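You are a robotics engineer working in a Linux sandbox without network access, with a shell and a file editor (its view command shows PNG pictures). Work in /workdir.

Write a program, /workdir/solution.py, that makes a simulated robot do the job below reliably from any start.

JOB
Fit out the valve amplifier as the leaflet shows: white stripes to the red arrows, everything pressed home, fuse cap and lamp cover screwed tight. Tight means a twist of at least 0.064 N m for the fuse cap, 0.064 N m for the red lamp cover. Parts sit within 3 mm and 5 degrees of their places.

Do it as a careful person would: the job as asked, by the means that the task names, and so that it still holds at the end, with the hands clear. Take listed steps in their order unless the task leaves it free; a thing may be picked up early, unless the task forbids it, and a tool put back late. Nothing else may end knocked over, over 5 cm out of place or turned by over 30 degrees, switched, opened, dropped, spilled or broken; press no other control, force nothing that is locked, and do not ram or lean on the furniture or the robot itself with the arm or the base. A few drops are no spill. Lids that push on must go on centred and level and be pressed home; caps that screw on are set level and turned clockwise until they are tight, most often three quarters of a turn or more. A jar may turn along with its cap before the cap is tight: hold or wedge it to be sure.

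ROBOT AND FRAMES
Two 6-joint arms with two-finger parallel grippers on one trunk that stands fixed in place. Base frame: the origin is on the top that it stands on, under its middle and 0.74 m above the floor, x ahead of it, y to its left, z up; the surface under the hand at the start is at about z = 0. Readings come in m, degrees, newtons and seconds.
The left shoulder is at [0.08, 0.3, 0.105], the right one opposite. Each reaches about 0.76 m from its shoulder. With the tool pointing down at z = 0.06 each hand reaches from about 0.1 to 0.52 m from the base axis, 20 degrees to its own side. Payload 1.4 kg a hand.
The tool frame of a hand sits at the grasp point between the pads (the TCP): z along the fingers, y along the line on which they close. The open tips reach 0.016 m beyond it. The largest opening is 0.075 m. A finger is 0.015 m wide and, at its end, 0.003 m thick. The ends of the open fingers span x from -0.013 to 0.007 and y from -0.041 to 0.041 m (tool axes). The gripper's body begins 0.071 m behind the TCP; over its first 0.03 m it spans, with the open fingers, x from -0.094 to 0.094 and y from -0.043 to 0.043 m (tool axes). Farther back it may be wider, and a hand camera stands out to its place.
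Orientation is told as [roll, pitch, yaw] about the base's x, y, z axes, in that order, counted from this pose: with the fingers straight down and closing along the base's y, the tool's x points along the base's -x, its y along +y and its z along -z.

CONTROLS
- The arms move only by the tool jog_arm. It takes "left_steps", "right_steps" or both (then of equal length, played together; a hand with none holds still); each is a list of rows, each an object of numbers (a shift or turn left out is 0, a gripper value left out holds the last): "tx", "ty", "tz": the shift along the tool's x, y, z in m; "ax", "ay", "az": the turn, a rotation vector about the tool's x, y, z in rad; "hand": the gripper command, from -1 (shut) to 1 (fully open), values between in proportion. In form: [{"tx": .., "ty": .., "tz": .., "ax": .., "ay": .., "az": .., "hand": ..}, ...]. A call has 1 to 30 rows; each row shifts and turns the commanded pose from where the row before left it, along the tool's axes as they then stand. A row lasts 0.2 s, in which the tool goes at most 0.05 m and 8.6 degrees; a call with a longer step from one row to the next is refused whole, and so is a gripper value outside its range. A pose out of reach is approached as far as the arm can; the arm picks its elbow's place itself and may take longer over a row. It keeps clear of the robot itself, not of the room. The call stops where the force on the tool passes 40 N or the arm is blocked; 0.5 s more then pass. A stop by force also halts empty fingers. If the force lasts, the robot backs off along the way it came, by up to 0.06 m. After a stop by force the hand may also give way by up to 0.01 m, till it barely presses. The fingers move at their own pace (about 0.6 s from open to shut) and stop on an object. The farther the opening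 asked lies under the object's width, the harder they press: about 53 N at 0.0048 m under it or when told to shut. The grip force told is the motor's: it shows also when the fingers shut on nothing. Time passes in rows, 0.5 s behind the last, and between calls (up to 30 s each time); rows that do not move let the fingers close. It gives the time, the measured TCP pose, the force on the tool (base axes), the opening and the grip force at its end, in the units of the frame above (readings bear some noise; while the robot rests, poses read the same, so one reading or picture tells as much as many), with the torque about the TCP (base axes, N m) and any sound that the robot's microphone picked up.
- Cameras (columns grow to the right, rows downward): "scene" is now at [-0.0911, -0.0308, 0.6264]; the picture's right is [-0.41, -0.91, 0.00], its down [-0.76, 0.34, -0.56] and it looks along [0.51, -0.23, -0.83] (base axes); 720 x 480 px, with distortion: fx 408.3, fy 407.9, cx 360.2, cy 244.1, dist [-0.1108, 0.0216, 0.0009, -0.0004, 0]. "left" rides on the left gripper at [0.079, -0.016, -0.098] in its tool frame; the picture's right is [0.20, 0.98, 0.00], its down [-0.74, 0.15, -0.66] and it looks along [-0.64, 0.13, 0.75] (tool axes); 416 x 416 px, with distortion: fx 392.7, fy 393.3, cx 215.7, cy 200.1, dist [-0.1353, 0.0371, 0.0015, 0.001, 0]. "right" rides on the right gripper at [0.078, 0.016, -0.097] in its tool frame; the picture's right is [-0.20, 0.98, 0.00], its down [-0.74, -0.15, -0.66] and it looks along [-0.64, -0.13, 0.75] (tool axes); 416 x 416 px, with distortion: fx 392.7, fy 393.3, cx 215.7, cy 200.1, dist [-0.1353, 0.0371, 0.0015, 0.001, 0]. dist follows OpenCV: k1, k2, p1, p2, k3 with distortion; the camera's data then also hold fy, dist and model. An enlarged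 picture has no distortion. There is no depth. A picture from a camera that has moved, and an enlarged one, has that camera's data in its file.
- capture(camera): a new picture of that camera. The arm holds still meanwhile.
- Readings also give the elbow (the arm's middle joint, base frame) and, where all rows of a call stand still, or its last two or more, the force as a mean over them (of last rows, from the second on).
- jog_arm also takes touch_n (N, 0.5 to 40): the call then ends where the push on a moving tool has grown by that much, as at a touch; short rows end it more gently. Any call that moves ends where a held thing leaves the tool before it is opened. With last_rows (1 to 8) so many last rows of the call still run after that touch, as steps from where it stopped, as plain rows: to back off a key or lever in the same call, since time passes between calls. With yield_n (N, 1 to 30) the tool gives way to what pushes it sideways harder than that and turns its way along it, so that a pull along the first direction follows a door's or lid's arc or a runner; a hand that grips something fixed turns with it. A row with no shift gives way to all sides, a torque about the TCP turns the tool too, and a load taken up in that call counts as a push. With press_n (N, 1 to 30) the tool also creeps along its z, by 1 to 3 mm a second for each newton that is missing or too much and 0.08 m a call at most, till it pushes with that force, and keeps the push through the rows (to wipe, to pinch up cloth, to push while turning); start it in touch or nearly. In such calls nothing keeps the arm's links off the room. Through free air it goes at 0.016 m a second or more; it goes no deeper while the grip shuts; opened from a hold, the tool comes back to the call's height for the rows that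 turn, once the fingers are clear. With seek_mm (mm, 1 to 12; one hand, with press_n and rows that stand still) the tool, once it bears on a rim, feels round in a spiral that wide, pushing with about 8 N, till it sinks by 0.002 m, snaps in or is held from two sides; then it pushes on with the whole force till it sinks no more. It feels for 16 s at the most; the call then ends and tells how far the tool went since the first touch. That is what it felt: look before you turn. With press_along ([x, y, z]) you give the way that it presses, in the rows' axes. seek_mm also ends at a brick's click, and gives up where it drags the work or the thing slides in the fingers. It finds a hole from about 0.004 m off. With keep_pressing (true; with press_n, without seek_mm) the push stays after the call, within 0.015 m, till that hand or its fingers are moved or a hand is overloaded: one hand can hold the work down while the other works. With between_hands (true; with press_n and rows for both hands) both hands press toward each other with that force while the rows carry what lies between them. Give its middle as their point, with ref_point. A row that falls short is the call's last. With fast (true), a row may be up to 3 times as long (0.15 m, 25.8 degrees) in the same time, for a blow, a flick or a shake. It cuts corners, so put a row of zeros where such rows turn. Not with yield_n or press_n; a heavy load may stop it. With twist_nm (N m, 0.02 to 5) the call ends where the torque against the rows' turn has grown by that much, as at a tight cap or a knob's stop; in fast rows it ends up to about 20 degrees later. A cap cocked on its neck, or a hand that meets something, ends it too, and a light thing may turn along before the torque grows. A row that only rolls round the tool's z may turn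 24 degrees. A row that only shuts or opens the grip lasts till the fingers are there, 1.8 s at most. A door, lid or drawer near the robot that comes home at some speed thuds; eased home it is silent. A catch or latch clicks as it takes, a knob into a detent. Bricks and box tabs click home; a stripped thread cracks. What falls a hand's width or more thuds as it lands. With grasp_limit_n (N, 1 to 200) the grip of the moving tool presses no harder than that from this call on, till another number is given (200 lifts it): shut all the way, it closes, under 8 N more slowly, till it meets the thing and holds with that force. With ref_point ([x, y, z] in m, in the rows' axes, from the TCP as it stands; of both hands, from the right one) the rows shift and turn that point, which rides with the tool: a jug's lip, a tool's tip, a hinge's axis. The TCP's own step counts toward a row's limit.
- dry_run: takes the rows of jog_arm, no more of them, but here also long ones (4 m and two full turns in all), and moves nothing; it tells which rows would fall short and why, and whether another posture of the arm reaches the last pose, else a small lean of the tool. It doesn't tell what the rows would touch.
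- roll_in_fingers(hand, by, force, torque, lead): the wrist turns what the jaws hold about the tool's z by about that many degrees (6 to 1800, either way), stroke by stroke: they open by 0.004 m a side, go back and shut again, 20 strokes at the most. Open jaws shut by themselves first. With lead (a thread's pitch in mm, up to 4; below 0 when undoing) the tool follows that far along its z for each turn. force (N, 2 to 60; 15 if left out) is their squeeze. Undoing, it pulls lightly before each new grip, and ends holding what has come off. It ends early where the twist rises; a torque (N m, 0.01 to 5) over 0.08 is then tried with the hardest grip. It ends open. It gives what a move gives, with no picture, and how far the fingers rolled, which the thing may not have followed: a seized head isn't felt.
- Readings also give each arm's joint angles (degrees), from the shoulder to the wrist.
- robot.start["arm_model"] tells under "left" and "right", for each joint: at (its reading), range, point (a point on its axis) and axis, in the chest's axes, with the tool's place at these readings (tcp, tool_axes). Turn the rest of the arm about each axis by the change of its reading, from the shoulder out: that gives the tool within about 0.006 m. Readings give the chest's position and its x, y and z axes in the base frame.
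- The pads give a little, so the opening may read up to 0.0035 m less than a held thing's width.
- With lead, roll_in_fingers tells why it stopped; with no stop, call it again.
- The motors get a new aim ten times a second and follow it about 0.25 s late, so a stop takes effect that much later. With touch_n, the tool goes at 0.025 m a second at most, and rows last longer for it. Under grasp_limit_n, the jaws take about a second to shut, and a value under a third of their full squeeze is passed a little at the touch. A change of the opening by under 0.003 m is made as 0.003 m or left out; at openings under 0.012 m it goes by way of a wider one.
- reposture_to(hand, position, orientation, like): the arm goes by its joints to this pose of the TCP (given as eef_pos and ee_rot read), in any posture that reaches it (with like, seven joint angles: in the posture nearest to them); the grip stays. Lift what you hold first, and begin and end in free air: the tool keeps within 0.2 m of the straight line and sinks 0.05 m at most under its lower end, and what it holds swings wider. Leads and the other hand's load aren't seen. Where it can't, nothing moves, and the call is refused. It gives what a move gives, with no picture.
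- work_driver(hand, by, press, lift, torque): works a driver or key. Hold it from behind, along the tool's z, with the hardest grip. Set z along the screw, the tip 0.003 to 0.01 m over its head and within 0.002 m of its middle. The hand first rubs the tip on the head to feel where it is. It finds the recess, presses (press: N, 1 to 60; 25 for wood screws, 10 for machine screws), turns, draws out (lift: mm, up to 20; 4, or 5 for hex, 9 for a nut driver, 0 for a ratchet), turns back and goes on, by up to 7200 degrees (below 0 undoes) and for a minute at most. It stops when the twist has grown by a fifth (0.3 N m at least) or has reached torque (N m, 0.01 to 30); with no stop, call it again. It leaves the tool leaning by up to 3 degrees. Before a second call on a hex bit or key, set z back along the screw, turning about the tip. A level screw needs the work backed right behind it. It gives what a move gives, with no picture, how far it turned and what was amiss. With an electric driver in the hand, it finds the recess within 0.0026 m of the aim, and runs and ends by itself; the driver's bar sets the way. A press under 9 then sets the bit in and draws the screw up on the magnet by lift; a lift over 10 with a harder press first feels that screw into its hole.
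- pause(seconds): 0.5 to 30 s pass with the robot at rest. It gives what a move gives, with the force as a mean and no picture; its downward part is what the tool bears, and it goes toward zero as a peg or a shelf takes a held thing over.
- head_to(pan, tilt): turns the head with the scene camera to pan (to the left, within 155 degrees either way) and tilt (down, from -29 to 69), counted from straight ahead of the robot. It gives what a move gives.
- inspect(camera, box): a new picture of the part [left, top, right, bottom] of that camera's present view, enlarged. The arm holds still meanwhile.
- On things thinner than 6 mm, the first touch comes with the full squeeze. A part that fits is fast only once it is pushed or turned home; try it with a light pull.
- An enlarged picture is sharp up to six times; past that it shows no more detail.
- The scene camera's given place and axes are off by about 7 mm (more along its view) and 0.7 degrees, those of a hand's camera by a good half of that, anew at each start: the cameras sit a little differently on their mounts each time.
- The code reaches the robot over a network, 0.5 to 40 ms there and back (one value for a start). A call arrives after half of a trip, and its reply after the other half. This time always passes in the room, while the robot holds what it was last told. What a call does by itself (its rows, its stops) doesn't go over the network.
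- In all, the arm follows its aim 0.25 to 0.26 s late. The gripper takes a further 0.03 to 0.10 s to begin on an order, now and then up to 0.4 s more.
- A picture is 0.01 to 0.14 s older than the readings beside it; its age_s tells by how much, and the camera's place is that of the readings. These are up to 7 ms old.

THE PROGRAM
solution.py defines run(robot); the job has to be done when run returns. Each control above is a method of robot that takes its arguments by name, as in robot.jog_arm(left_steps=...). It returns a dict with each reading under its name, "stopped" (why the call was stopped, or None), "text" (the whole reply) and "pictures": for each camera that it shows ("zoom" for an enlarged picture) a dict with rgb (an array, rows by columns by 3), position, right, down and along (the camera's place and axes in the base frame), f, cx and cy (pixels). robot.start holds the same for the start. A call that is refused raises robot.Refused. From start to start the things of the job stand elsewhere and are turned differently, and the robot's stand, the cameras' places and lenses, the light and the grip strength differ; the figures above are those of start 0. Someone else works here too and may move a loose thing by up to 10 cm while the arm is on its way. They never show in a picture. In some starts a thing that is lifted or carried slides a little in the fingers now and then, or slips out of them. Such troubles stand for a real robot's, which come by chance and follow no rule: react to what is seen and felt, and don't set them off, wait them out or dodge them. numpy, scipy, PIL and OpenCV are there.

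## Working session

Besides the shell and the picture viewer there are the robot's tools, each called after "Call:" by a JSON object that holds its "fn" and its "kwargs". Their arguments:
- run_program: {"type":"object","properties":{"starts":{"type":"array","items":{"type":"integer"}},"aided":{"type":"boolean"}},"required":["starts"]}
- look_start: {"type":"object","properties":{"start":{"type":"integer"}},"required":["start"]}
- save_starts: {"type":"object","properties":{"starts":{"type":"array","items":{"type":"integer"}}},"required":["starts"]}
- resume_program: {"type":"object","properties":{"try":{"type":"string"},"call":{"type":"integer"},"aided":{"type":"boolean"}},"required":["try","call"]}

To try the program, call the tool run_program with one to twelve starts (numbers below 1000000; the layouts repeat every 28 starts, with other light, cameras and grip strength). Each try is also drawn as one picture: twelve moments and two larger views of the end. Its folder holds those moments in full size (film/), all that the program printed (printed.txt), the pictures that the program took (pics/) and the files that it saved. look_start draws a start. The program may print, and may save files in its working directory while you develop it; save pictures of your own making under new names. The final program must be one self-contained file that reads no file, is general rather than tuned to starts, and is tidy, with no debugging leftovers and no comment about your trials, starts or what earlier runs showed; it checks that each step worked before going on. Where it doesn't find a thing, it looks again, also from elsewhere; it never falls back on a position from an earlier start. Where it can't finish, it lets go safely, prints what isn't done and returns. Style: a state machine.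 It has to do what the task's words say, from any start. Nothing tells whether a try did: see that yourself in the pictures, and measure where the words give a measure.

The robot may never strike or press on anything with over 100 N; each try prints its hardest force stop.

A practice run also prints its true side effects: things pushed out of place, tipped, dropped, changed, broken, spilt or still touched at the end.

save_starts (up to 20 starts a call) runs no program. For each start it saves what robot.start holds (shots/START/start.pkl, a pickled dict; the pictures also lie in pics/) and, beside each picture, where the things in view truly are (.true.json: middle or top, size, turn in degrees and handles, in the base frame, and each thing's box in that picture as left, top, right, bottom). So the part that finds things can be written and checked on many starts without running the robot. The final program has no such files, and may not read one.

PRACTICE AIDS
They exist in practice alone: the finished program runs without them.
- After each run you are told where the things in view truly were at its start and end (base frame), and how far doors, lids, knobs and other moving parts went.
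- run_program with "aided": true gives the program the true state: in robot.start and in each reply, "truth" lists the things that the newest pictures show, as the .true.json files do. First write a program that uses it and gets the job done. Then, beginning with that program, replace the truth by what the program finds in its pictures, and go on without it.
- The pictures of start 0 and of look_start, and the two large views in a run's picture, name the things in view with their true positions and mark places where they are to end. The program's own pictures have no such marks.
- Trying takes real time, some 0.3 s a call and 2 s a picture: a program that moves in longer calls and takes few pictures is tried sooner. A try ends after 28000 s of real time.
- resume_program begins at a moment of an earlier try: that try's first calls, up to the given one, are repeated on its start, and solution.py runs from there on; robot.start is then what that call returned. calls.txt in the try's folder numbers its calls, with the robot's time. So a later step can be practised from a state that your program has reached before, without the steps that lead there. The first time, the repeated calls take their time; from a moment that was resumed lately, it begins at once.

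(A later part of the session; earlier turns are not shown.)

Call:
{"fn": "run_program", "kwargs": {"starts": [3,4,6,7,9,10,11,12,13,14,15,16], "aided": true}}

```text
start 3: the program ran to its end; ended at 50 s after 56 calls; force stops 0; side effects: none; picture: runs/016_start3/film.png
truly, at the start (base frame, m): white fuse middle [0.26, -0.547, 0.024], turned -90.0 degrees; tall valve middle [0.106, 0.072, 0.015], turned -155.0 degrees; tall valve middle [0.482, -0.093, 0.018], turned -125.0 degrees; rectifier valve middle [0.099, -0.116, 0.017], turned -66.0 degrees; blue capacitor middle [0.467, -0.244, 0.016], turned 149.0 degrees; blue capacitor middle [0.293, 0.099, 0.017], turned -101.0 degrees; short valve middle [0.204, -0.108, 0.014], turned -11.0 degrees; short valve middle [0.191, -0.36, 0.014], turned -99.0 degrees; short valve middle [0.611, 0.027, 0.014], turned 152.0 degrees; valve shield middle [0.466, -0.567, 0.026], turned -160.0 degrees; valve shield middle [0.608, -0.597, 0.018], turned -132.0 degrees; valve shield middle [0.06, -0.503, 0.018], turned 128.0 degrees; fuse cap middle [0.211, -0.724, 0.009], turned 178.0 degrees; cream knob middle [0.525, -0.541, 0.009], turned -136.0 degrees; cream knob middle [0.442, -0.614, 0.017], turned 119.0 degrees; cream knob middle [0.4, -0.648, 0.017], turned -3.0 degrees
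truly, at the end (base frame, m): pilot bulb middle [0.325, -0.724, 0.013], turned -69.0 degrees; tall valve middle [0.106, 0.072, 0.015], turned -155.0 degrees; tall valve middle [0.482, -0.093, 0.018], turned -125.0 degrees; rectifier valve middle [0.099, -0.116, 0.017], turned -66.0 degrees; blue capacitor middle [0.467, -0.244, 0.016], turned 149.0 degrees; blue capacitor middle [0.293, 0.099, 0.017], turned -101.0 degrees; short valve middle [0.204, -0.108, 0.014], turned -11.0 degrees; short valve middle [0.191, -0.36, 0.014], turned -99.0 degrees; short valve middle [0.611, 0.027, 0.014], turned 152.0 degrees; valve shield middle [0.466, -0.567, 0.026], turned -160.0 degrees; valve shield middle [0.06, -0.503, 0.018], turned 128.0 degrees; red lamp cover middle [0.153, -0.486, 0.009], turned 43.0 degrees; cream knob middle [0.525, -0.541, 0.009], turned -136.0 degrees; cream knob middle [0.114, -0.375, 0.009], turned -25.0 degrees

start 4: the program ran to its end; ended at 47 s after 56 calls; force stops 0; side effects: none; picture: runs/016_start4/film.png
truly, at the start (base frame, m): white fuse middle [0.268, -0.338, 0.024], turned -90.0 degrees; tall valve middle [0.242, 0.317, 0.015], turned 75.0 degrees; tall valve middle [0.391, 0.179, 0.058], turned -90.0 degrees; rectifier valve middle [0.152, -0.003, 0.017], turned 77.0 degrees; blue capacitor middle [0.542, 0.299, 0.017], turned 40.0 degrees; blue capacitor middle [0.484, 0.081, 0.016], turned -121.0 degrees; short valve middle [0.157, 0.156, 0.014], turned -141.0 degrees; short valve middle [0.477, 0.036, 0.014], turned -117.0 degrees; short valve middle [0.568, 0.19, 0.014], turned 21.0 degrees; valve shield middle [0.217, -0.225, 0.018], turned -174.0 degrees; valve shield middle [0.443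, -0.517, 0.018], turned -42.0 degrees; valve shield middle [0.551, -0.402, 0.018], turned 106.0 degrees; red lamp cover middle [0.341, -0.298, 0.013], turned 91.0 degrees; cream knob middle [0.369, -0.507, 0.009], turned 46.0 degrees; cream knob middle [0.137, -0.215, 0.009], turned 85.0 degrees; cream knob middle [0.485, -0.282, 0.009], turned 18.0 degrees
truly, at the end (base frame, m): pilot bulb middle [0.473, -0.148, 0.013], turned -53.0 degrees; tall valve middle [0.242, 0.317, 0.015], turned 75.0 degrees; tall valve middle [0.391, 0.179, 0.058], turned -90.0 degrees; rectifier valve middle [0.152, -0.003, 0.017], turned 77.0 degrees; blue capacitor middle [0.542, 0.299, 0.017], turned 40.0 degrees; blue capacitor middle [0.484, 0.081, 0.016], turned -121.0 degrees; short valve middle [0.157, 0.156, 0.014], turned -141.0 degrees; short valve middle [0.477, 0.036, 0.014], turned -117.0 degrees; short valve middle [0.568, 0.19, 0.014], turned 21.0 degrees

start 6: the program ran to its end; ended at 48 s after 56 calls; force stops 0; side effects: none; picture: runs/016_start6/film.png
truly, at the start (base frame, m): white fuse middle [0.268, -0.538, 0.024], turned -90.0 degrees; pilot bulb middle [0.434, -0.58, 0.021], turned -157.0 degrees; tall valve middle [0.161, -0.134, 0.015], turned -167.0 degrees; tall valve middle [0.385, -0.032, 0.058], turned -91.0 degrees; rectifier valve middle [0.386, 0.03, 0.063], turned -91.0 degrees; blue capacitor middle [0.483, -0.253, 0.017], turned -47.0 degrees; blue capacitor middle [0.13, -0.017, 0.017], turned -107.0 degrees; short valve middle [0.551, 0.014, 0.014], turned -53.0 degrees; short valve middle [0.134, -0.232, 0.014], turned -10.0 degrees; short valve middle [0.211, -0.229, 0.014], turned 105.0 degrees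; valve shield middle [0.395, -0.675, 0.021], turned -139.0 degrees; valve shield middle [0.157, -0.481, 0.018], turned 146.0 degrees; valve shield middle [0.536, -0.576, 0.018], turned -63.0 degrees; fuse cap middle [0.483, -0.529, 0.017], turned 174.0 degrees; cream knob middle [0.388, -0.565, 0.017], turned -76.0 degrees; cream knob middle [0.071, -0.488, 0.009], turned -134.0 degrees
truly, at the end (base frame, m): tall valve middle [0.161, -0.134, 0.015], turned -167.0 degrees; tall valve middle [0.385, -0.032, 0.058], turned -91.0 degrees; rectifier valve middle [0.386, 0.03, 0.063], turned -91.0 degrees; blue capacitor middle [0.483, -0.253, 0.017], turned -47.0 degrees; blue capacitor middle [0.13, -0.017, 0.017], turned -107.0 degrees; short valve middle [0.551, 0.014, 0.014], turned -53.0 degrees; short valve middle [0.134, -0.232, 0.014], turned -10.0 degrees; short valve middle [0.211, -0.229, 0.014], turned 105.0 degrees; valve shield middle [0.395, -0.675, 0.021], turned -139.0 degrees; valve shield middle [0.157, -0.481, 0.018], turned 146.0 degrees; valve shield middle [0.536, -0.576, 0.018], turned -63.0 degrees; cream knob middle [0.179, -0.291, 0.009], turned -17.0 degrees; cream knob middle [0.581, -0.654, 0.009], turned 171.0 degrees

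start 7: the program ran to its end; ended at 52 s after 56 calls; force stops 0; side effects: none; picture: runs/016_start7/film.png
truly, at the start (base frame, m): white fuse middle [0.268, -0.538, 0.024], turned -90.0 degrees; pilot bulb middle [0.273, -0.69, 0.013], turned 91.0 degrees; tall valve middle [0.329, 0.041, 0.058], turned -90.0 degrees; tall valve middle [0.179, -0.14, 0.015], turned -85.0 degrees; rectifier valve middle [0.391, 0.041, 0.063], turned -90.0 degrees; blue capacitor middle [0.485, -0.263, 0.017], turned -18.0 degrees; blue capacitor middle [0.593, 0.037, 0.017], turned 170.0 degrees; short valve middle [0.169, -0.384, 0.014], turned -121.0 degrees; short valve middle [0.1, -0.017, 0.014], turned -105.0 degrees; short valve middle [0.157, 0.112, 0.014], turned -153.0 degrees; valve shield middle [0.634, -0.62, 0.018], turned -87.0 degrees; valve shield middle [0.482, -0.7, 0.018], turned 22.0 degrees; valve shield middle [0.132, -0.484, 0.018], turned -10.0 degrees; red lamp cover middle [0.436, -0.531, 0.017], turned 97.0 degrees; cream knob middle [0.487, -0.376, 0.009], turned 0.0 degrees; cream knob middle [0.172, -0.686, 0.009], turned 101.0 degrees
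truly, at the end (base frame, m): white fuse middle [0.268, -0.538, 0.024], turned -90.0 degrees; tall valve middle [0.329, 0.041, 0.058], turned -90.0 degrees; tall valve middle [0.179, -0.14, 0.015], turned -85.0 degrees; rectifier valve middle [0.391, 0.041, 0.063], turned -90.0 degrees; blue capacitor middle [0.485, -0.263, 0.017], turned -18.0 degrees; blue capacitor middle [0.593, 0.037, 0.017], turned 170.0 degrees; short valve middle [0.169, -0.384, 0.014], turned -121.0 degrees; short valve middle [0.1, -0.017, 0.014], turned -105.0 degrees; short valve middle [0.157, 0.112, 0.014], turned -153.0 degrees; valve shield middle [0.482, -0.7, 0.018], turned 22.0 degrees; valve shield middle [0.132, -0.484, 0.018], turned -10.0 degrees; fuse cap middle [0.489, -0.455, 0.009], turned 56.0 degrees; cream knob middle [0.487, -0.376, 0.009], turned 0.0 degrees; cream knob middle [0.172, -0.686, 0.009], turned 101.0 degrees; cream knob middle [0.121, -0.572, 0.009], turned 69.0 degrees

start 9: the program ran to its end; ended at 48 s after 56 calls; force stops 0; side effects: none; picture: runs/016_start9/film.png
truly, at the start (base frame, m): pilot bulb middle [0.204, -0.451, 0.013], turned -40.0 degrees; tall valve middle [0.157, 0.105, 0.015], turned -64.0 degrees; tall valve middle [0.215, -0.051, 0.015], turned -37.0 degrees; rectifier valve middle [0.391, 0.141, 0.063], turned -90.0 degrees; blue capacitor middle [0.502, 0.074, 0.017], turned 174.0 degrees; blue capacitor middle [0.47, 0.202, 0.017], turned -90.0 degrees; short valve middle [0.216, -0.116, 0.014], turned -12.0 degrees; short valve middle [0.088, -0.063, 0.014], turned 120.0 degrees; short valve middle [0.553, 0.141, 0.014], turned 88.0 degrees; valve shield middle [0.375, -0.453, 0.026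], turned -65.0 degrees; valve shield middle [0.255, -0.612, 0.018], turned 108.0 degrees; valve shield middle [0.613, -0.49, 0.018], turned 109.0 degrees; fuse cap middle [0.191, -0.267, 0.009], turned 89.0 degrees; red lamp cover middle [0.22, -0.193, 0.009], turned 111.0 degrees; cream knob middle [0.145, -0.216, 0.009], turned -39.0 degrees; cream knob middle [0.471, -0.592, 0.009], turned -14.0 degrees
truly, at the end (base frame, m): tall valve middle [0.157, 0.105, 0.015], turned -64.0 degrees; tall valve middle [0.215, -0.051, 0.015], turned -37.0 degrees; rectifier valve middle [0.391, 0.141, 0.063], turned -90.0 degrees; blue capacitor middle [0.502, 0.074, 0.017], turned 174.0 degrees; blue capacitor middle [0.47, 0.202, 0.017], turned -90.0 degrees; short valve middle [0.216, -0.116, 0.014], turned -12.0 degrees; short valve middle [0.088, -0.063, 0.014], turned 120.0 degrees; short valve middle [0.553, 0.141, 0.014], turned 88.0 degrees; valve shield middle [0.375, -0.453, 0.026], turned -65.0 degrees; valve shield middle [0.613, -0.49, 0.018], turned 109.0 degrees; fuse cap middle [0.191, -0.267, 0.009], turned 89.0 degrees; red lamp cover middle [0.22, -0.193, 0.009], turned 111.0 degrees; cream knob middle [0.145, -0.216, 0.009], turned -39.0 degrees; cream knob middle [0.471, -0.592, 0.009], turned -14.0 degrees; cream knob middle [0.414, -0.561, 0.012], turned -144.0 degrees

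start 10: the program ran to its end; ended at 47 s after 56 calls; force stops 0; side effects: none; picture: runs/016_start10/film.png
truly, at the start (base frame, m): white fuse middle [0.268, -0.438, 0.024], turned -90.0 degrees; pilot bulb middle [0.205, -0.373, 0.013], turned 98.0 degrees; tall valve middle [0.158, 0.014, 0.015], turned -9.0 degrees; tall valve middle [0.48, 0.018, 0.016], turned 146.0 degrees; rectifier valve middle [0.607, 0.117, 0.017], turned 91.0 degrees; blue capacitor middle [0.484, -0.101, 0.017], turned 179.0 degrees; blue capacitor middle [0.591, 0.197, 0.017], turned 160.0 degrees; short valve middle [0.199, -0.179, 0.014], turned 154.0 degrees; short valve middle [0.092, -0.114, 0.014], turned 87.0 degrees; short valve middle [0.163, 0.133, 0.014], turned -72.0 degrees; valve shield middle [0.159, -0.49, 0.018], turned 165.0 degrees; valve shield middle [0.479, -0.25, 0.018], turned -119.0 degrees; valve shield middle [0.419, -0.511, 0.026], turned -63.0 degrees; fuse cap middle [0.55, -0.443, 0.009], turned -65.0 degrees; red lamp cover middle [0.177, -0.3, 0.009], turned 88.0 degrees; cream knob middle [0.596, -0.49, 0.009], turned -113.0 degrees
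truly, at the end (base frame, m): white fuse middle [0.268, -0.438, 0.024], turned -90.0 degrees; tall valve middle [0.158, 0.014, 0.015], turned -9.0 degrees; tall valve middle [0.48, 0.018, 0.016], turned 146.0 degrees; rectifier valve middle [0.607, 0.117, 0.017], turned 91.0 degrees; blue capacitor middle [0.484, -0.101, 0.017], turned 179.0 degrees; blue capacitor middle [0.591, 0.197, 0.017], turned 160.0 degrees; short valve middle [0.199, -0.179, 0.014], turned 154.0 degrees; short valve middle [0.092, -0.114, 0.014], turned 87.0 degrees; short valve middle [0.163, 0.133, 0.014], turned -72.0 degrees; valve shield middle [0.479, -0.25, 0.018], turned -119.0 degrees; fuse cap middle [0.55, -0.443, 0.009], turned -65.0 degrees; red lamp cover middle [0.177, -0.3, 0.009], turned 88.0 degrees; cream knob middle [0.474, -0.334, 0.009], turned -131.0 degrees

start 11: the program ran to its end; ended at 48 s after 56 calls; force stops 0; side effects: none; picture: runs/016_start11/film.png
truly, at the start (base frame, m): white fuse middle [0.268, -0.438, 0.024], turned -90.0 degrees; tall valve middle [0.207, 0.048, 0.015], turned -10.0 degrees; tall valve middle [0.113, 0.064, 0.015], turned -149.0 degrees; rectifier valve middle [0.611, 0.119, 0.017], turned 131.0 degrees; blue capacitor middle [0.505, 0.053, 0.017], turned 137.0 degrees; blue capacitor middle [0.265, 0.204, 0.017], turned -116.0 degrees; short valve middle [0.155, -0.137, 0.014], turned 16.0 degrees; short valve middle [0.267, 0.141, 0.046], turned -90.0 degrees; short valve middle [0.176, -0.063, 0.014], turned -102.0 degrees; valve shield middle [0.217, -0.294, 0.018], turned -166.0 degrees; valve shield middle [0.568, -0.481, 0.018], turned -129.0 degrees; valve shield middle [0.42, -0.624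, 0.018], turned -115.0 degrees; fuse cap middle [0.35, -0.589, 0.009], turned -100.0 degrees; red lamp cover middle [0.249, -0.497, 0.017], turned -82.0 degrees; cream knob middle [0.184, -0.41, 0.009], turned -122.0 degrees; cream knob middle [0.551, -0.436, 0.009], turned 180.0 degrees
truly, at the end (base frame, m): tall valve middle [0.207, 0.048, 0.015], turned -10.0 degrees; tall valve middle [0.113, 0.064, 0.015], turned -149.0 degrees; rectifier valve middle [0.611, 0.119, 0.017], turned 131.0 degrees; blue capacitor middle [0.505, 0.053, 0.017], turned 137.0 degrees; blue capacitor middle [0.265, 0.204, 0.017], turned -116.0 degrees; short valve middle [0.155, -0.137, 0.014], turned 16.0 degrees; short valve middle [0.267, 0.141, 0.046], turned -90.0 degrees; short valve middle [0.176, -0.063, 0.014], turned -102.0 degrees; valve shield middle [0.217, -0.294, 0.018], turned -166.0 degrees

start 12: the program ran to its end; ended at 48 s after 56 calls; force stops 0; side effects: none; picture: runs/016_start12/film.png
truly, at the start (base frame, m): white fuse middle [0.268, -0.338, 0.024], turned -90.0 degrees; pilot bulb middle [0.112, -0.088, 0.013], turned -76.0 degrees; tall valve middle [0.272, 0.299, 0.015], turned 99.0 degrees; tall valve middle [0.471, 0.009, 0.015], turned 176.0 degrees; rectifier valve middle [0.159, 0.008, 0.017], turned 20.0 degrees; blue capacitor middle [0.41, 0.298, 0.017], turned 93.0 degrees; blue capacitor middle [0.453, 0.241, 0.049], turned -90.0 degrees; short valve middle [0.532, 0.254, 0.014], turned -50.0 degrees; short valve middle [0.154, 0.243, 0.014], turned -133.0 degrees; short valve middle [0.329, 0.179, 0.046], turned -90.0 degrees; valve shield middle [0.586, -0.387, 0.018], turned -172.0 degrees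; valve shield middle [0.227, -0.547, 0.018], turned 97.0 degrees; valve shield middle [0.468, -0.509, 0.018], turned -105.0 degrees; fuse cap middle [0.326, -0.345, 0.017], turned -152.0 degrees; red lamp cover middle [0.191, -0.228, 0.009], turned -95.0 degrees; cream knob middle [0.124, -0.167, 0.009], turned -97.0 degrees
truly, at the end (base frame, m): tall valve middle [0.272, 0.299, 0.015], turned 99.0 degrees; tall valve middle [0.471, 0.009, 0.015], turned 176.0 degrees; rectifier valve middle [0.159, 0.008, 0.017], turned 20.0 degrees; blue capacitor middle [0.41, 0.298, 0.017], turned 93.0 degrees; blue capacitor middle [0.453, 0.241, 0.049], turned -90.0 degrees; short valve middle [0.532, 0.254, 0.014], turned -50.0 degrees; short valve middle [0.154, 0.243, 0.014], turned -133.0 degrees; short valve middle [0.329, 0.179, 0.046], turned -90.0 degrees

start 13: the program ran to its end; ended at 47 s after 56 calls; force stops 0; side effects: none; picture: runs/016_start13/film.png
truly, at the start (base frame, m): white fuse middle [0.268, -0.438, 0.024], turned -90.0 degrees; pilot bulb middle [0.585, -0.447, 0.013], turned -66.0 degrees; tall valve middle [0.13, -0.076, 0.015], turned -163.0 degrees; tall valve middle [0.488, -0.119, 0.015], turned -44.0 degrees; rectifier valve middle [0.565, 0.141, 0.017], turned -172.0 degrees; blue capacitor middle [0.282, 0.193, 0.017], turned -94.0 degrees; blue capacitor middle [0.366, 0.031, 0.016], turned 89.0 degrees; short valve middle [0.179, 0.184, 0.014], turned 169.0 degrees; short valve middle [0.122, 0.05, 0.014], turned -53.0 degrees; short valve middle [0.329, 0.079, 0.046], turned -90.0 degrees; valve shield middle [0.176, -0.184, 0.018], turned 56.0 degrees; valve shield middle [0.457, -0.475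, 0.026], turned -5.0 degrees; valve shield middle [0.482, -0.21, 0.018], turned -171.0 degrees; fuse cap middle [0.177, -0.463, 0.009], turned 45.0 degrees; red lamp cover middle [0.269, -0.587, 0.009], turned 112.0 degrees; cream knob middle [0.391, -0.585, 0.009], turned 173.0 degrees
truly, at the end (base frame, m): tall valve middle [0.13, -0.076, 0.015], turned -163.0 degrees; tall valve middle [0.488, -0.119, 0.015], turned -44.0 degrees; rectifier valve middle [0.565, 0.141, 0.017], turned -172.0 degrees; blue capacitor middle [0.282, 0.193, 0.017], turned -94.0 degrees; blue capacitor middle [0.366, 0.031, 0.016], turned 89.0 degrees; short valve middle [0.179, 0.184, 0.014], turned 169.0 degrees; short valve middle [0.122, 0.05, 0.014], turned -53.0 degrees; short valve middle [0.329, 0.079, 0.046], turned -90.0 degrees; valve shield middle [0.176, -0.184, 0.018], turned 56.0 degrees; valve shield middle [0.482, -0.21, 0.018], turned -171.0 degrees

start 14: the program ran to its end; ended at 47 s after 56 calls; force stops 0; side effects: none; picture: runs/016_start14/film.png
truly, at the start (base frame, m): white fuse middle [0.248, -0.422, 0.024], turned -89.0 degrees; pilot bulb middle [0.375, -0.592, 0.013], turned 37.0 degrees; tall valve middle [0.18, 0.047, 0.015], turned -145.0 degrees; tall valve middle [0.391, 0.079, 0.058], turned -90.0 degrees; rectifier valve middle [0.552, 0.113, 0.017], turned -33.0 degrees; blue capacitor middle [0.173, -0.063, 0.017], turned -152.0 degrees; blue capacitor middle [0.519, 0.252, 0.017], turned 102.0 degrees; short valve middle [0.169, -0.129, 0.014], turned -163.0 degrees; short valve middle [0.173, 0.18, 0.014], turned 1.0 degrees; short valve middle [0.277, 0.211, 0.014], turned -3.0 degrees; valve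 shield middle [0.147, -0.481, 0.018], turned -40.0 degrees; valve shield middle [0.125, -0.6, 0.018], turned 144.0 degrees; valve shield middle [0.595, -0.595, 0.018], turned -157.0 degrees; fuse cap middle [0.182, -0.348, 0.009], turned 81.0 degrees; red lamp cover middle [0.457, -0.497, 0.016], turned 91.0 degrees; cream knob middle [0.192, -0.231, 0.009], turned 100.0 degrees
truly, at the end (base frame, m): tall valve middle [0.18, 0.047, 0.015], turned -145.0 degrees; tall valve middle [0.391, 0.079, 0.058], turned -90.0 degrees; rectifier valve middle [0.552, 0.113, 0.017], turned -33.0 degrees; blue capacitor middle [0.173, -0.063, 0.017], turned -152.0 degrees; blue capacitor middle [0.519, 0.252, 0.017], turned 102.0 degrees; short valve middle [0.169, -0.129, 0.014], turned -163.0 degrees; short valve middle [0.173, 0.18, 0.014], turned 1.0 degrees; short valve middle [0.277, 0.211, 0.014], turned -3.0 degrees; cream knob middle [0.192, -0.231, 0.009], turned 100.0 degrees

start 15: the program ran to its end; ended at 47 s after 56 calls; force stops 0; side effects: none; picture: runs/016_start15/film.png
truly, at the start (base frame, m): pilot bulb middle [0.345, -0.416, 0.021], turned -47.0 degrees; tall valve middle [0.179, 0.013, 0.015], turned 119.0 degrees; tall valve middle [0.184, -0.086, 0.015], turned 125.0 degrees; rectifier valve middle [0.389, 0.16, 0.063], turned -91.0 degrees; blue capacitor middle [0.595, 0.2, 0.017], turned 28.0 degrees; blue capacitor middle [0.451, 0.159, 0.049], turned -91.0 degrees; short valve middle [0.175, -0.246, 0.014], turned -138.0 degrees; short valve middle [0.086, 0.077, 0.014], turned 174.0 degrees; short valve middle [0.555, 0.083, 0.014], turned 122.0 degrees; valve shield middle [0.561, -0.506, 0.018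], turned 82.0 degrees; valve shield middle [0.124, -0.591, 0.018], turned 130.0 degrees; valve shield middle [0.313, -0.534, 0.025], turned 30.0 degrees; fuse cap middle [0.241, -0.483, 0.017], turned -2.0 degrees; red lamp cover middle [0.102, -0.478, 0.009], turned -21.0 degrees; cream knob middle [0.255, -0.633, 0.009], turned -132.0 degrees; cream knob middle [0.421, -0.418, 0.017], turned 115.0 degrees
truly, at the end (base frame, m): white fuse middle [0.268, -0.438, 0.024], turned -90.0 degrees; pilot bulb middle [0.345, -0.416, 0.021], turned -47.0 degrees; tall valve middle [0.179, 0.013, 0.015], turned 119.0 degrees; tall valve middle [0.184, -0.086, 0.015], turned 125.0 degrees; rectifier valve middle [0.389, 0.16, 0.063], turned -91.0 degrees; blue capacitor middle [0.595, 0.2, 0.017], turned 28.0 degrees; blue capacitor middle [0.451, 0.159, 0.049], turned -91.0 degrees; short valve middle [0.175, -0.246, 0.014], turned -138.0 degrees; short valve middle [0.086, 0.077, 0.014], turned 174.0 degrees; short valve middle [0.555, 0.083, 0.014], turned 122.0 degrees; valve shield middle [0.561, -0.506, 0.018], turned 82.0 degrees; cream knob middle [0.421, -0.418, 0.017], turned 115.0 degrees; cream knob middle [0.18, -0.381, 0.009], turned 30.0 degrees

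start 16: the program ran to its end; ended at 51 s after 56 calls; force stops 0; side effects: none; picture: runs/016_start16/film.png
truly, at the start (base frame, m): tall valve middle [0.258, 0.095, 0.015], turned -77.0 degrees; tall valve middle [0.166, 0.029, 0.015], turned 4.0 degrees; rectifier valve middle [0.589, 0.057, 0.017], turned 72.0 degrees; blue capacitor middle [0.21, -0.213, 0.017], turned 8.0 degrees; blue capacitor middle [0.549, -0.038, 0.017], turned -89.0 degrees; short valve middle [0.475, -0.206, 0.014], turned 174.0 degrees; short valve middle [0.138, 0.084, 0.038], turned 103.0 degrees; short valve middle [0.11, -0.158, 0.014], turned 35.0 degrees; valve shield middle [0.415, -0.509, 0.025], turned 157.0 degrees; valve shield middle [0.429, -0.755, 0.018], turned 91.0 degrees; valve shield middle [0.216, -0.708, 0.018], turned 0.0 degrees; fuse cap middle [0.255, -0.574, 0.017], turned 43.0 degrees; cream knob middle [0.218, -0.356, 0.009], turned 65.0 degrees; cream knob middle [0.146, -0.652, 0.009], turned 63.0 degrees; cream knob middle [0.562, -0.555, 0.009], turned -174.0 degrees; cream knob middle [0.16, -0.535, 0.009], turned 123.0 degrees
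truly, at the end (base frame, m): tall valve middle [0.258, 0.095, 0.015], turned -77.0 degrees; tall valve middle [0.166, 0.029, 0.015], turned 4.0 degrees; rectifier valve middle [0.589, 0.057, 0.017], turned 72.0 degrees; blue capacitor middle [0.21, -0.213, 0.017], turned 8.0 degrees; blue capacitor middle [0.549, -0.038, 0.017], turned -89.0 degrees; short valve middle [0.475, -0.206, 0.014], turned 174.0 degrees; short valve middle [0.138, 0.084, 0.038], turned 103.0 degrees; short valve middle [0.11, -0.158, 0.014], turned 35.0 degrees; valve shield middle [0.415, -0.509, 0.025], turned 157.0 degrees; red lamp cover middle [0.49, -0.43, 0.009], turned -74.0 degrees; cream knob middle [0.218, -0.356, 0.009], turned 65.0 degrees; cream knob middle [0.562, -0.555, 0.009], turned -174.0 degrees
```

Call:
{"fn": "run_program", "kwargs": {"starts": [17,18,19,20,21,22,23,24,25,26,27], "aided": true}}

```text
start 17: the program ran to its end; ended at 46 s after 56 calls; force stops 0; side effects: none; picture: runs/017_start17/film.png
truly, at the start (base frame, m): white fuse middle [0.268, -0.438, 0.024], turned -90.0 degrees; pilot bulb middle [0.359, -0.638, 0.013], turned -62.0 degrees; tall valve middle [0.132, 0.066, 0.015], turned 175.0 degrees; tall valve middle [0.197, -0.001, 0.015], turned -124.0 degrees; rectifier valve middle [0.582, 0.157, 0.017], turned 37.0 degrees; blue capacitor middle [0.483, -0.026, 0.017], turned 92.0 degrees; blue capacitor middle [0.312, 0.216, 0.017], turned 77.0 degrees; short valve middle [0.077, 0.104, 0.014], turned 9.0 degrees; short valve middle [0.219, -0.096, 0.014], turned -42.0 degrees; short valve middle [0.143, -0.223, 0.014], turned -123.0 degrees; valve shield middle [0.421, -0.631, 0.018], turned 67.0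 degrees; valve shield middle [0.5, -0.588, 0.018], turned 92.0 degrees; valve shield middle [0.631, -0.477, 0.018], turned 49.0 degrees; fuse cap middle [0.375, -0.499, 0.017], turned -45.0 degrees; red lamp cover middle [0.484, -0.291, 0.009], turned -54.0 degrees; cream knob middle [0.319, -0.56, 0.009], turned -68.0 degrees
truly, at the end (base frame, m): tall valve middle [0.132, 0.066, 0.015], turned 175.0 degrees; tall valve middle [0.197, -0.001, 0.015], turned -124.0 degrees; rectifier valve middle [0.582, 0.157, 0.017], turned 37.0 degrees; blue capacitor middle [0.483, -0.026, 0.017], turned 92.0 degrees; blue capacitor middle [0.312, 0.216, 0.017], turned 77.0 degrees; short valve middle [0.077, 0.104, 0.014], turned 9.0 degrees; short valve middle [0.219, -0.096, 0.014], turned -42.0 degrees; short valve middle [0.143, -0.223, 0.014], turned -123.0 degrees; valve shield middle [0.631, -0.477, 0.018], turned 49.0 degrees; fuse cap middle [0.375, -0.499, 0.017], turned -45.0 degrees; red lamp cover middle [0.484, -0.291, 0.009], turned -54.0 degrees

start 18: the program ran to its end; ended at 41 s after 56 calls; force stops 0; side effects: none; picture: runs/017_start18/film.png
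truly, at the start (base frame, m): white fuse middle [0.231, -0.524, 0.024], turned -92.0 degrees; tall valve middle [0.478, -0.088, 0.015], turned 139.0 degrees; tall valve middle [0.489, -0.195, 0.015], turned -31.0 degrees; rectifier valve middle [0.127, -0.012, 0.017], turned 65.0 degrees; blue capacitor middle [0.163, -0.163, 0.017], turned -151.0 degrees; blue capacitor middle [0.282, 0.109, 0.017], turned -140.0 degrees; short valve middle [0.19, -0.348, 0.014], turned -94.0 degrees; short valve middle [0.267, 0.041, 0.046], turned -90.0 degrees; short valve middle [0.193, 0.103, 0.014], turned -113.0 degrees; valve shield middle [0.154, -0.429, 0.018], turned -64.0 degrees; valve shield middle [0.5, -0.741, 0.018], turned -74.0 degrees; valve shield middle [0.348, -0.547, 0.026], turned 177.0 degrees; fuse cap middle [0.517, -0.53, 0.009], turned -34.0 degrees; red lamp cover middle [0.32, -0.654, 0.008], turned -75.0 degrees; cream knob middle [0.602, -0.54, 0.009], turned -127.0 degrees; cream knob middle [0.464, -0.584, 0.01], turned 73.0 degrees
truly, at the end (base frame, m): white fuse middle [0.231, -0.524, 0.024], turned -92.0 degrees; tall valve middle [0.478, -0.088, 0.015], turned 139.0 degrees; tall valve middle [0.489, -0.195, 0.015], turned -31.0 degrees; rectifier valve middle [0.127, -0.012, 0.017], turned 65.0 degrees; blue capacitor middle [0.163, -0.163, 0.017], turned -151.0 degrees; blue capacitor middle [0.282, 0.109, 0.017], turned -140.0 degrees; short valve middle [0.19, -0.348, 0.014], turned -94.0 degrees; short valve middle [0.267, 0.041, 0.046], turned -90.0 degrees; short valve middle [0.193, 0.103, 0.014], turned -113.0 degrees; valve shield middle [0.154, -0.429, 0.018], turned -64.0 degrees; valve shield middle [0.5, -0.741,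 0.018], turned -74.0 degrees; valve shield middle [0.348, -0.547, 0.026], turned 177.0 degrees; red lamp cover middle [0.32, -0.654, 0.008], turned -75.0 degrees; cream knob middle [0.602, -0.54, 0.009], turned -127.0 degrees; cream knob middle [0.464, -0.584, 0.01], turned 73.0 degrees; cream knob middle [0.418, -0.744, 0.009], turned 83.0 degrees

start 19: the program ran to its end; ended at 50 s after 56 calls; force stops 0; side effects: none; picture: runs/017_start19/film.png
truly, at the start (base frame, m): pilot bulb middle [0.41, -0.279, 0.021], turned 46.0 degrees; tall valve middle [0.163, 0.158, 0.015], turned -85.0 degrees; tall valve middle [0.484, 0.154, 0.015], turned 10.0 degrees; rectifier valve middle [0.302, 0.394, 0.017], turned -64.0 degrees; blue capacitor middle [0.548, 0.381, 0.017], turned -166.0 degrees; blue capacitor middle [0.158, 0.411, 0.017], turned -159.0 degrees; short valve middle [0.203, 0.038, 0.014], turned -177.0 degrees; short valve middle [0.267, 0.341, 0.046], turned -90.0 degrees; short valve middle [0.151, 0.28, 0.014], turned -164.0 degrees; valve shield middle [0.255, -0.399, 0.018], turned -149.0 degrees; valve shield middle [0.605, -0.275, 0.018], turned 105.0 degrees; valve shield middle [0.164, -0.192, 0.018], turned 58.0 degrees; fuse cap middle [0.528, -0.371, 0.009], turned 9.0 degrees; red lamp cover middle [0.196, -0.068, 0.009], turned -134.0 degrees; cream knob middle [0.164, -0.123, 0.009], turned -147.0 degrees; cream knob middle [0.372, -0.227, 0.017], turned 37.0 degrees
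truly, at the end (base frame, m): pilot bulb middle [0.41, -0.279, 0.021], turned 46.0 degrees; tall valve middle [0.163, 0.158, 0.015], turned -85.0 degrees; tall valve middle [0.484, 0.154, 0.015], turned 10.0 degrees; rectifier valve middle [0.302, 0.394, 0.017], turned -64.0 degrees; blue capacitor middle [0.548, 0.381, 0.017], turned -166.0 degrees; blue capacitor middle [0.158, 0.411, 0.017], turned -159.0 degrees; short valve middle [0.203, 0.038, 0.014], turned -177.0 degrees; short valve middle [0.267, 0.341, 0.046], turned -90.0 degrees; short valve middle [0.151, 0.28, 0.014], turned -164.0 degrees; valve shield middle [0.605, -0.275, 0.018], turned 105.0 degrees; red lamp cover middle [0.196, -0.068, 0.009], turned -134.0 degrees; cream knob middle [0.372, -0.227, 0.017], turned 37.0 degrees; cream knob middle [0.493, -0.07, 0.009], turned -169.0 degrees; cream knob middle [0.15, 0.088, 0.009], turned 61.0 degrees

start 20: the program ran to its end; ended at 50 s after 56 calls; force stops 0; side effects: none; picture: runs/017_start20/film.png
truly, at the start (base frame, m): white fuse middle [0.268, -0.438, 0.024], turned -90.0 degrees; pilot bulb middle [0.251, -0.591, 0.013], turned -40.0 degrees; tall valve middle [0.524, 0.081, 0.015], turned -2.0 degrees; tall valve middle [0.391, 0.079, 0.058], turned -90.0 degrees; rectifier valve middle [0.548, 0.194, 0.017], turned -107.0 degrees; blue capacitor middle [0.149, 0.046, 0.017], turned -3.0 degrees; blue capacitor middle [0.486, -0.106, 0.017], turned -29.0 degrees; short valve middle [0.193, 0.105, 0.014], turned -166.0 degrees; short valve middle [0.134, -0.136, 0.014], turned -53.0 degrees; short valve middle [0.083, 0.129, 0.014], turned -104.0 degrees; valve shield middle [0.343, -0.626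, 0.018], turned -163.0 degrees; valve shield middle [0.631, -0.477, 0.018], turned -59.0 degrees; valve shield middle [0.354, -0.444, 0.026], turned 154.0 degrees; red lamp cover middle [0.183, -0.293, 0.009], turned -78.0 degrees; cream knob middle [0.472, -0.522, 0.017], turned 76.0 degrees; cream knob middle [0.096, -0.464, 0.009], turned -46.0 degrees
truly, at the end (base frame, m): tall valve middle [0.524, 0.081, 0.015], turned -2.0 degrees; tall valve middle [0.391, 0.079, 0.058], turned -90.0 degrees; rectifier valve middle [0.548, 0.194, 0.017], turned -107.0 degrees; blue capacitor middle [0.149, 0.046, 0.017], turned -3.0 degrees; blue capacitor middle [0.486, -0.106, 0.017], turned -29.0 degrees; short valve middle [0.193, 0.105, 0.014], turned -166.0 degrees; short valve middle [0.134, -0.136, 0.014], turned -53.0 degrees; short valve middle [0.083, 0.129, 0.014], turned -104.0 degrees; valve shield middle [0.354, -0.444, 0.026], turned 154.0 degrees; red lamp cover middle [0.183, -0.293, 0.009], turned -78.0 degrees; cream knob middle [0.479, -0.306, 0.009], turned -121.0 degrees

start 21: the program ran to its end; ended at 46 s after 56 calls; force stops 0; side effects: none; picture: runs/017_start21/film.png
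truly, at the start (base frame, m): white fuse middle [0.268, -0.438, 0.024], turned -90.0 degrees; pilot bulb middle [0.15, -0.422, 0.013], turned -31.0 degrees; tall valve middle [0.61, 0.127, 0.015], turned -128.0 degrees; tall valve middle [0.161, 0.035, 0.015], turned -110.0 degrees; rectifier valve middle [0.391, 0.141, 0.063], turned -90.0 degrees; blue capacitor middle [0.52, 0.073, 0.017], turned 46.0 degrees; blue capacitor middle [0.321, 0.224, 0.017], turned 57.0 degrees; short valve middle [0.123, 0.136, 0.014], turned -162.0 degrees; short valve middle [0.215, -0.051, 0.014], turned -10.0 degrees; short valve middle [0.141, -0.127, 0.014], turned -12.0 degrees; valve shield middle [0.511, -0.458, 0.018], turned -5.0 degrees; valve shield middle [0.155, -0.595, 0.018], turned -126.0 degrees; valve shield middle [0.478, -0.322, 0.018], turned -86.0 degrees; fuse cap middle [0.406, -0.476, 0.017], turned 62.0 degrees; red lamp cover middle [0.355, -0.532, 0.017], turned 27.0 degrees; cream knob middle [0.147, -0.47, 0.009], turned 122.0 degrees
truly, at the end (base frame, m): tall valve middle [0.61, 0.127, 0.015], turned -128.0 degrees; tall valve middle [0.161, 0.035, 0.015], turned -110.0 degrees; rectifier valve middle [0.391, 0.141, 0.063], turned -90.0 degrees; blue capacitor middle [0.52, 0.073, 0.017], turned 46.0 degrees; blue capacitor middle [0.321, 0.224, 0.017], turned 57.0 degrees; short valve middle [0.123, 0.136, 0.014], turned -162.0 degrees; short valve middle [0.215, -0.051, 0.014], turned -10.0 degrees; short valve middle [0.141, -0.127, 0.014], turned -12.0 degrees; valve shield middle [0.478, -0.322, 0.018], turned -86.0 degrees

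start 22: the program ran to its end; ended at 48 s after 56 calls; force stops 0; side effects: none; picture: runs/017_start22/film.png
truly, at the start (base frame, m): white fuse middle [0.268, -0.538, 0.024], turned -90.0 degrees; pilot bulb middle [0.421, -0.547, 0.021], turned 130.0 degrees; tall valve middle [0.045, -0.116, 0.015], turned -132.0 degrees; tall valve middle [0.559, 0.086, 0.015], turned -116.0 degrees; rectifier valve middle [0.17, 0.087, 0.017], turned -167.0 degrees; blue capacitor middle [0.314, 0.144, 0.017], turned 70.0 degrees; blue capacitor middle [0.525, 0.001, 0.017], turned -98.0 degrees; short valve middle [0.202, -0.343, 0.014], turned 149.0 degrees; short valve middle [0.184, -0.085, 0.014], turned 32.0 degrees; short valve middle [0.183, -0.189, 0.014], turned 112.0 degrees; valve shield middle [0.4, -0.593, 0.026], turned -33.0 degrees; valve shield middle [0.414, -0.722, 0.018], turned -107.0 degrees; valve shield middle [0.541, -0.54, 0.018], turned -122.0 degrees; fuse cap middle [0.554, -0.608, 0.009], turned 165.0 degrees; red lamp cover middle [0.616, -0.568, 0.009], turned 102.0 degrees; cream knob middle [0.3, -0.662, 0.009], turned -13.0 degrees
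truly, at the end (base frame, m): pilot bulb middle [0.421, -0.547, 0.021], turned 130.0 degrees; tall valve middle [0.045, -0.116, 0.015], turned -132.0 degrees; tall valve middle [0.559, 0.086, 0.015], turned -116.0 degrees; rectifier valve middle [0.17, 0.087, 0.017], turned -167.0 degrees; blue capacitor middle [0.314, 0.144, 0.017], turned 70.0 degrees; blue capacitor middle [0.525, 0.001, 0.017], turned -98.0 degrees; short valve middle [0.202, -0.343, 0.014], turned 149.0 degrees; short valve middle [0.184, -0.085, 0.014], turned 32.0 degrees; short valve middle [0.183, -0.189, 0.014], turned 112.0 degrees; valve shield middle [0.4, -0.593, 0.026], turned -33.0 degrees; valve shield middle [0.414, -0.722, 0.018], turned -107.0 degrees; valve shield middle [0.541, -0.54, 0.018], turned -122.0 degrees; fuse cap middle [0.554, -0.608, 0.009], turned 165.0 degrees; red lamp cover middle [0.616, -0.568, 0.009], turned 102.0 degrees; cream knob middle [0.3, -0.662, 0.009], turned -13.0 degrees; cream knob middle [0.473, -0.427, 0.009], turned -69.0 degrees

start 23: the program ran to its end; ended at 50 s after 56 calls; force stops 0; side effects: none; picture: runs/017_start23/film.png
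truly, at the start (base frame, m): white fuse middle [0.279, -0.325, 0.024], turned -92.0 degrees; pilot bulb middle [0.207, -0.29, 0.013], turned 97.0 degrees; tall valve middle [0.05, 0.156, 0.016], turned -56.0 degrees; tall valve middle [0.094, -0.058, 0.015], turned 151.0 degrees; rectifier valve middle [0.212, 0.171, 0.018], turned 48.0 degrees; blue capacitor middle [0.476, 0.074, 0.017], turned -18.0 degrees; blue capacitor middle [0.237, 0.308, 0.017], turned -91.0 degrees; short valve middle [0.579, 0.236, 0.014], turned 72.0 degrees; short valve middle [0.267, 0.241, 0.046], turned -90.0 degrees; short valve middle [0.187, -0.006, 0.014], turned 142.0 degrees; valve shield middle [0.433, -0.324, 0.025], turned -3.0 degrees; valve shield middle [0.322, -0.332, 0.026], turned -179.0 degrees; valve shield middle [0.584, -0.49, 0.018], turned 118.0 degrees; fuse cap middle [0.381, -0.391, 0.017], turned 53.0 degrees; red lamp cover middle [0.648, -0.342, 0.009], turned -153.0 degrees; cream knob middle [0.17, -0.156, 0.009], turned -131.0 degrees
truly, at the end (base frame, m): tall valve middle [0.05, 0.156, 0.016], turned -56.0 degrees; tall valve middle [0.094, -0.058, 0.015], turned 151.0 degrees; rectifier valve middle [0.212, 0.171, 0.018], turned 48.0 degrees; blue capacitor middle [0.476, 0.074, 0.017], turned -18.0 degrees; blue capacitor middle [0.237, 0.308, 0.017], turned -91.0 degrees; short valve middle [0.579, 0.236, 0.014], turned 72.0 degrees; short valve middle [0.267, 0.241, 0.046], turned -90.0 degrees; short valve middle [0.187, -0.006, 0.014], turned 142.0 degrees; valve shield middle [0.433, -0.324, 0.025], turned -3.0 degrees; valve shield middle [0.322, -0.332, 0.026], turned -179.0 degrees; cream knob middle [0.17, -0.156, 0.009], turned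 -131.0 degrees

start 24: the program ran to its end; ended at 49 s after 56 calls; force stops 0; side effects: none; picture: runs/017_start24/film.png
truly, at the start (base frame, m): white fuse middle [0.249, -0.321, 0.024], turned -92.0 degrees; pilot bulb middle [0.346, -0.48, 0.013], turned -33.0 degrees; tall valve middle [0.126, 0.186, 0.015], turned 1.0 degrees; tall valve middle [0.14, -0.002, 0.015], turned -122.0 degrees; rectifier valve middle [0.394, 0.227, 0.063], turned -88.0 degrees; blue capacitor middle [0.561, 0.179, 0.017], turned -154.0 degrees; blue capacitor middle [0.332, 0.308, 0.017], turned 108.0 degrees; short valve middle [0.183, 0.262, 0.014], turned 158.0 degrees; short valve middle [0.27, 0.223, 0.046], turned -88.0 degrees; short valve middle [0.191, -0.132, 0.014], turned 125.0 degrees; valve shield middle [0.103, -0.156, 0.018], turned 6.0 degrees; valve shield middle [0.451, -0.38, 0.026], turned -140.0 degrees; valve shield middle [0.454, -0.512, 0.018], turned -14.0 degrees; red lamp cover middle [0.393, -0.531, 0.009], turned 129.0 degrees; cream knob middle [0.284, -0.362, 0.017], turned 168.0 degrees; cream knob middle [0.392, -0.331, 0.017], turned -7.0 degrees
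truly, at the end (base frame, m): tall valve middle [0.126, 0.186, 0.015], turned 1.0 degrees; tall valve middle [0.14, -0.002, 0.015], turned -122.0 degrees; rectifier valve middle [0.394, 0.227, 0.063], turned -88.0 degrees; blue capacitor middle [0.561, 0.179, 0.017], turned -154.0 degrees; blue capacitor middle [0.332, 0.308, 0.017], turned 108.0 degrees; short valve middle [0.183, 0.262, 0.014], turned 158.0 degrees; short valve middle [0.27, 0.223, 0.046], turned -88.0 degrees; short valve middle [0.191, -0.132, 0.014], turned 125.0 degrees; cream knob middle [0.482, -0.076, 0.009], turned -9.0 degrees

start 25: the program ran to its end; ended at 49 s after 56 calls; force stops 0; side effects: none; picture: runs/017_start25/film.png
truly, at the start (base frame, m): white fuse middle [0.268, -0.438, 0.024], turned -90.0 degrees; pilot bulb middle [0.203, -0.465, 0.013], turned 127.0 degrees; tall valve middle [0.61, 0.153, 0.015], turned 27.0 degrees; tall valve middle [0.391, 0.079, 0.058], turned -90.0 degrees; rectifier valve middle [0.171, -0.059, 0.017], turned -135.0 degrees; blue capacitor middle [0.475, -0.005, 0.017], turned 127.0 degrees; blue capacitor middle [0.248, 0.196, 0.016], turned -113.0 degrees; short valve middle [0.171, -0.233, 0.014], turned 177.0 degrees; short valve middle [0.079, 0.095, 0.014], turned -158.0 degrees; short valve middle [0.168, 0.101, 0.014], turned -106.0 degrees; valve shield middle [0.408, -0.539, 0.025], turned 53.0 degrees; valve shield middle [0.531, -0.619, 0.018], turned -99.0 degrees; valve shield middle [0.179, -0.599, 0.018], turned -178.0 degrees; fuse cap middle [0.478, -0.512, 0.017], turned -156.0 degrees; cream knob middle [0.388, -0.619, 0.009], turned -80.0 degrees; cream knob middle [0.576, -0.474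, 0.009], turned 33.0 degrees
truly, at the end (base frame, m): tall valve middle [0.61, 0.153, 0.015], turned 27.0 degrees; tall valve middle [0.391, 0.079, 0.058], turned -90.0 degrees; rectifier valve middle [0.171, -0.059, 0.017], turned -135.0 degrees; blue capacitor middle [0.475, -0.005, 0.017], turned 127.0 degrees; blue capacitor middle [0.248, 0.196, 0.016], turned -113.0 degrees; short valve middle [0.171, -0.233, 0.014], turned 177.0 degrees; short valve middle [0.079, 0.095, 0.014], turned -158.0 degrees; short valve middle [0.168, 0.101, 0.014], turned -106.0 degrees; red lamp cover middle [0.493, -0.358, 0.009], turned 56.0 degrees

start 26: the program ran to its end; ended at 47 s after 56 calls; force stops 0; side effects: none; picture: runs/017_start26/film.png
truly, at the start (base frame, m): pilot bulb middle [0.206, -0.336, 0.013], turned 180.0 degrees; tall valve middle [0.127, 0.073, 0.015], turned -50.0 degrees; tall valve middle [0.568, 0.116, 0.015], turned 132.0 degrees; rectifier valve middle [0.391, 0.141, 0.063], turned -90.0 degrees; blue capacitor middle [0.57, 0.203, 0.017], turned 81.0 degrees; blue capacitor middle [0.453, 0.141, 0.049], turned -90.0 degrees; short valve middle [0.129, -0.149, 0.014], turned 157.0 degrees; short valve middle [0.202, 0.156, 0.014], turned 173.0 degrees; short valve middle [0.17, -0.039, 0.014], turned 68.0 degrees; valve shield middle [0.339, -0.569, 0.022], turned -96.0 degrees; valve shield middle [0.279, -0.562, 0.022], turned -90.0 degrees; valve shield middle [0.435, -0.414, 0.026], turned 77.0 degrees; fuse cap middle [0.161, -0.287, 0.009], turned -1.0 degrees; red lamp cover middle [0.478, -0.233, 0.009], turned 24.0 degrees; cream knob middle [0.195, -0.592, 0.009], turned 125.0 degrees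; cream knob middle [0.398, -0.6, 0.009], turned 171.0 degrees
truly, at the end (base frame, m): pilot bulb middle [0.206, -0.336, 0.013], turned 180.0 degrees; tall valve middle [0.127, 0.073, 0.015], turned -50.0 degrees; tall valve middle [0.568, 0.116, 0.015], turned 132.0 degrees; rectifier valve middle [0.391, 0.141, 0.063], turned -90.0 degrees; blue capacitor middle [0.57, 0.203, 0.017], turned 81.0 degrees; blue capacitor middle [0.453, 0.141, 0.049], turned -90.0 degrees; short valve middle [0.129, -0.149, 0.014], turned 157.0 degrees; short valve middle [0.202, 0.156, 0.014], turned 173.0 degrees; short valve middle [0.17, -0.039, 0.014], turned 68.0 degrees; valve shield middle [0.435, -0.414, 0.026], turned 77.0 degrees; fuse cap middle [0.161, -0.287, 0.009], turned -1.0 degrees; red lamp cover middle [0.478, -0.233, 0.009], turned 24.0 degrees

start 27: the program ran to its end; ended at 49 s after 56 calls; force stops 0; side effects: none; picture: runs/017_start27/film.png
truly, at the start (base frame, m): white fuse middle [0.268, -0.538, 0.024], turned -90.0 degrees; pilot bulb middle [0.245, -0.555, 0.021], turned -54.0 degrees; tall valve middle [0.163, -0.217, 0.015], turned 115.0 degrees; tall valve middle [0.391, -0.021, 0.058], turned -90.0 degrees; rectifier valve middle [0.169, -0.028, 0.017], turned -37.0 degrees; blue capacitor middle [0.541, 0.039, 0.017], turned -89.0 degrees; blue capacitor middle [0.479, 0.091, 0.017], turned -96.0 degrees; short valve middle [0.663, 0.012, 0.014], turned 65.0 degrees; short valve middle [0.204, 0.142, 0.014], turned 170.0 degrees; short valve middle [0.475, -0.089, 0.014], turned 135.0 degrees; valve shield middle [0.335, -0.509, 0.026], turned 43.0 degrees; valve shield middle [0.325, -0.717, 0.018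], turned -32.0 degrees; valve shield middle [0.555, -0.607, 0.018], turned -101.0 degrees; fuse cap middle [0.059, -0.462, 0.009], turned 142.0 degrees; red lamp cover middle [0.394, -0.586, 0.017], turned -109.0 degrees; cream knob middle [0.194, -0.628, 0.009], turned -123.0 degrees
truly, at the end (base frame, m): white fuse middle [0.268, -0.538, 0.024], turned -90.0 degrees; pilot bulb middle [0.245, -0.555, 0.021], turned -54.0 degrees; tall valve middle [0.163, -0.217, 0.015], turned 115.0 degrees; tall valve middle [0.391, -0.021, 0.058], turned -90.0 degrees; rectifier valve middle [0.169, -0.028, 0.017], turned -37.0 degrees; blue capacitor middle [0.541, 0.039, 0.017], turned -89.0 degrees; blue capacitor middle [0.479, 0.091, 0.017], turned -96.0 degrees; short valve middle [0.663, 0.012, 0.014], turned 65.0 degrees; short valve middle [0.204, 0.142, 0.014], turned 170.0 degrees; short valve middle [0.475, -0.089, 0.014], turned 135.0 degrees; valve shield middle [0.335, -0.509, 0.026], turned 43.0 degrees; valve shield middle [0.555, -0.607, 0.018], turned -101.0 degrees; cream knob middle [0.194, -0.628, 0.009], turned -123.0 degrees; cream knob middle [0.477, -0.345, 0.009], turned 51.0 degrees
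```

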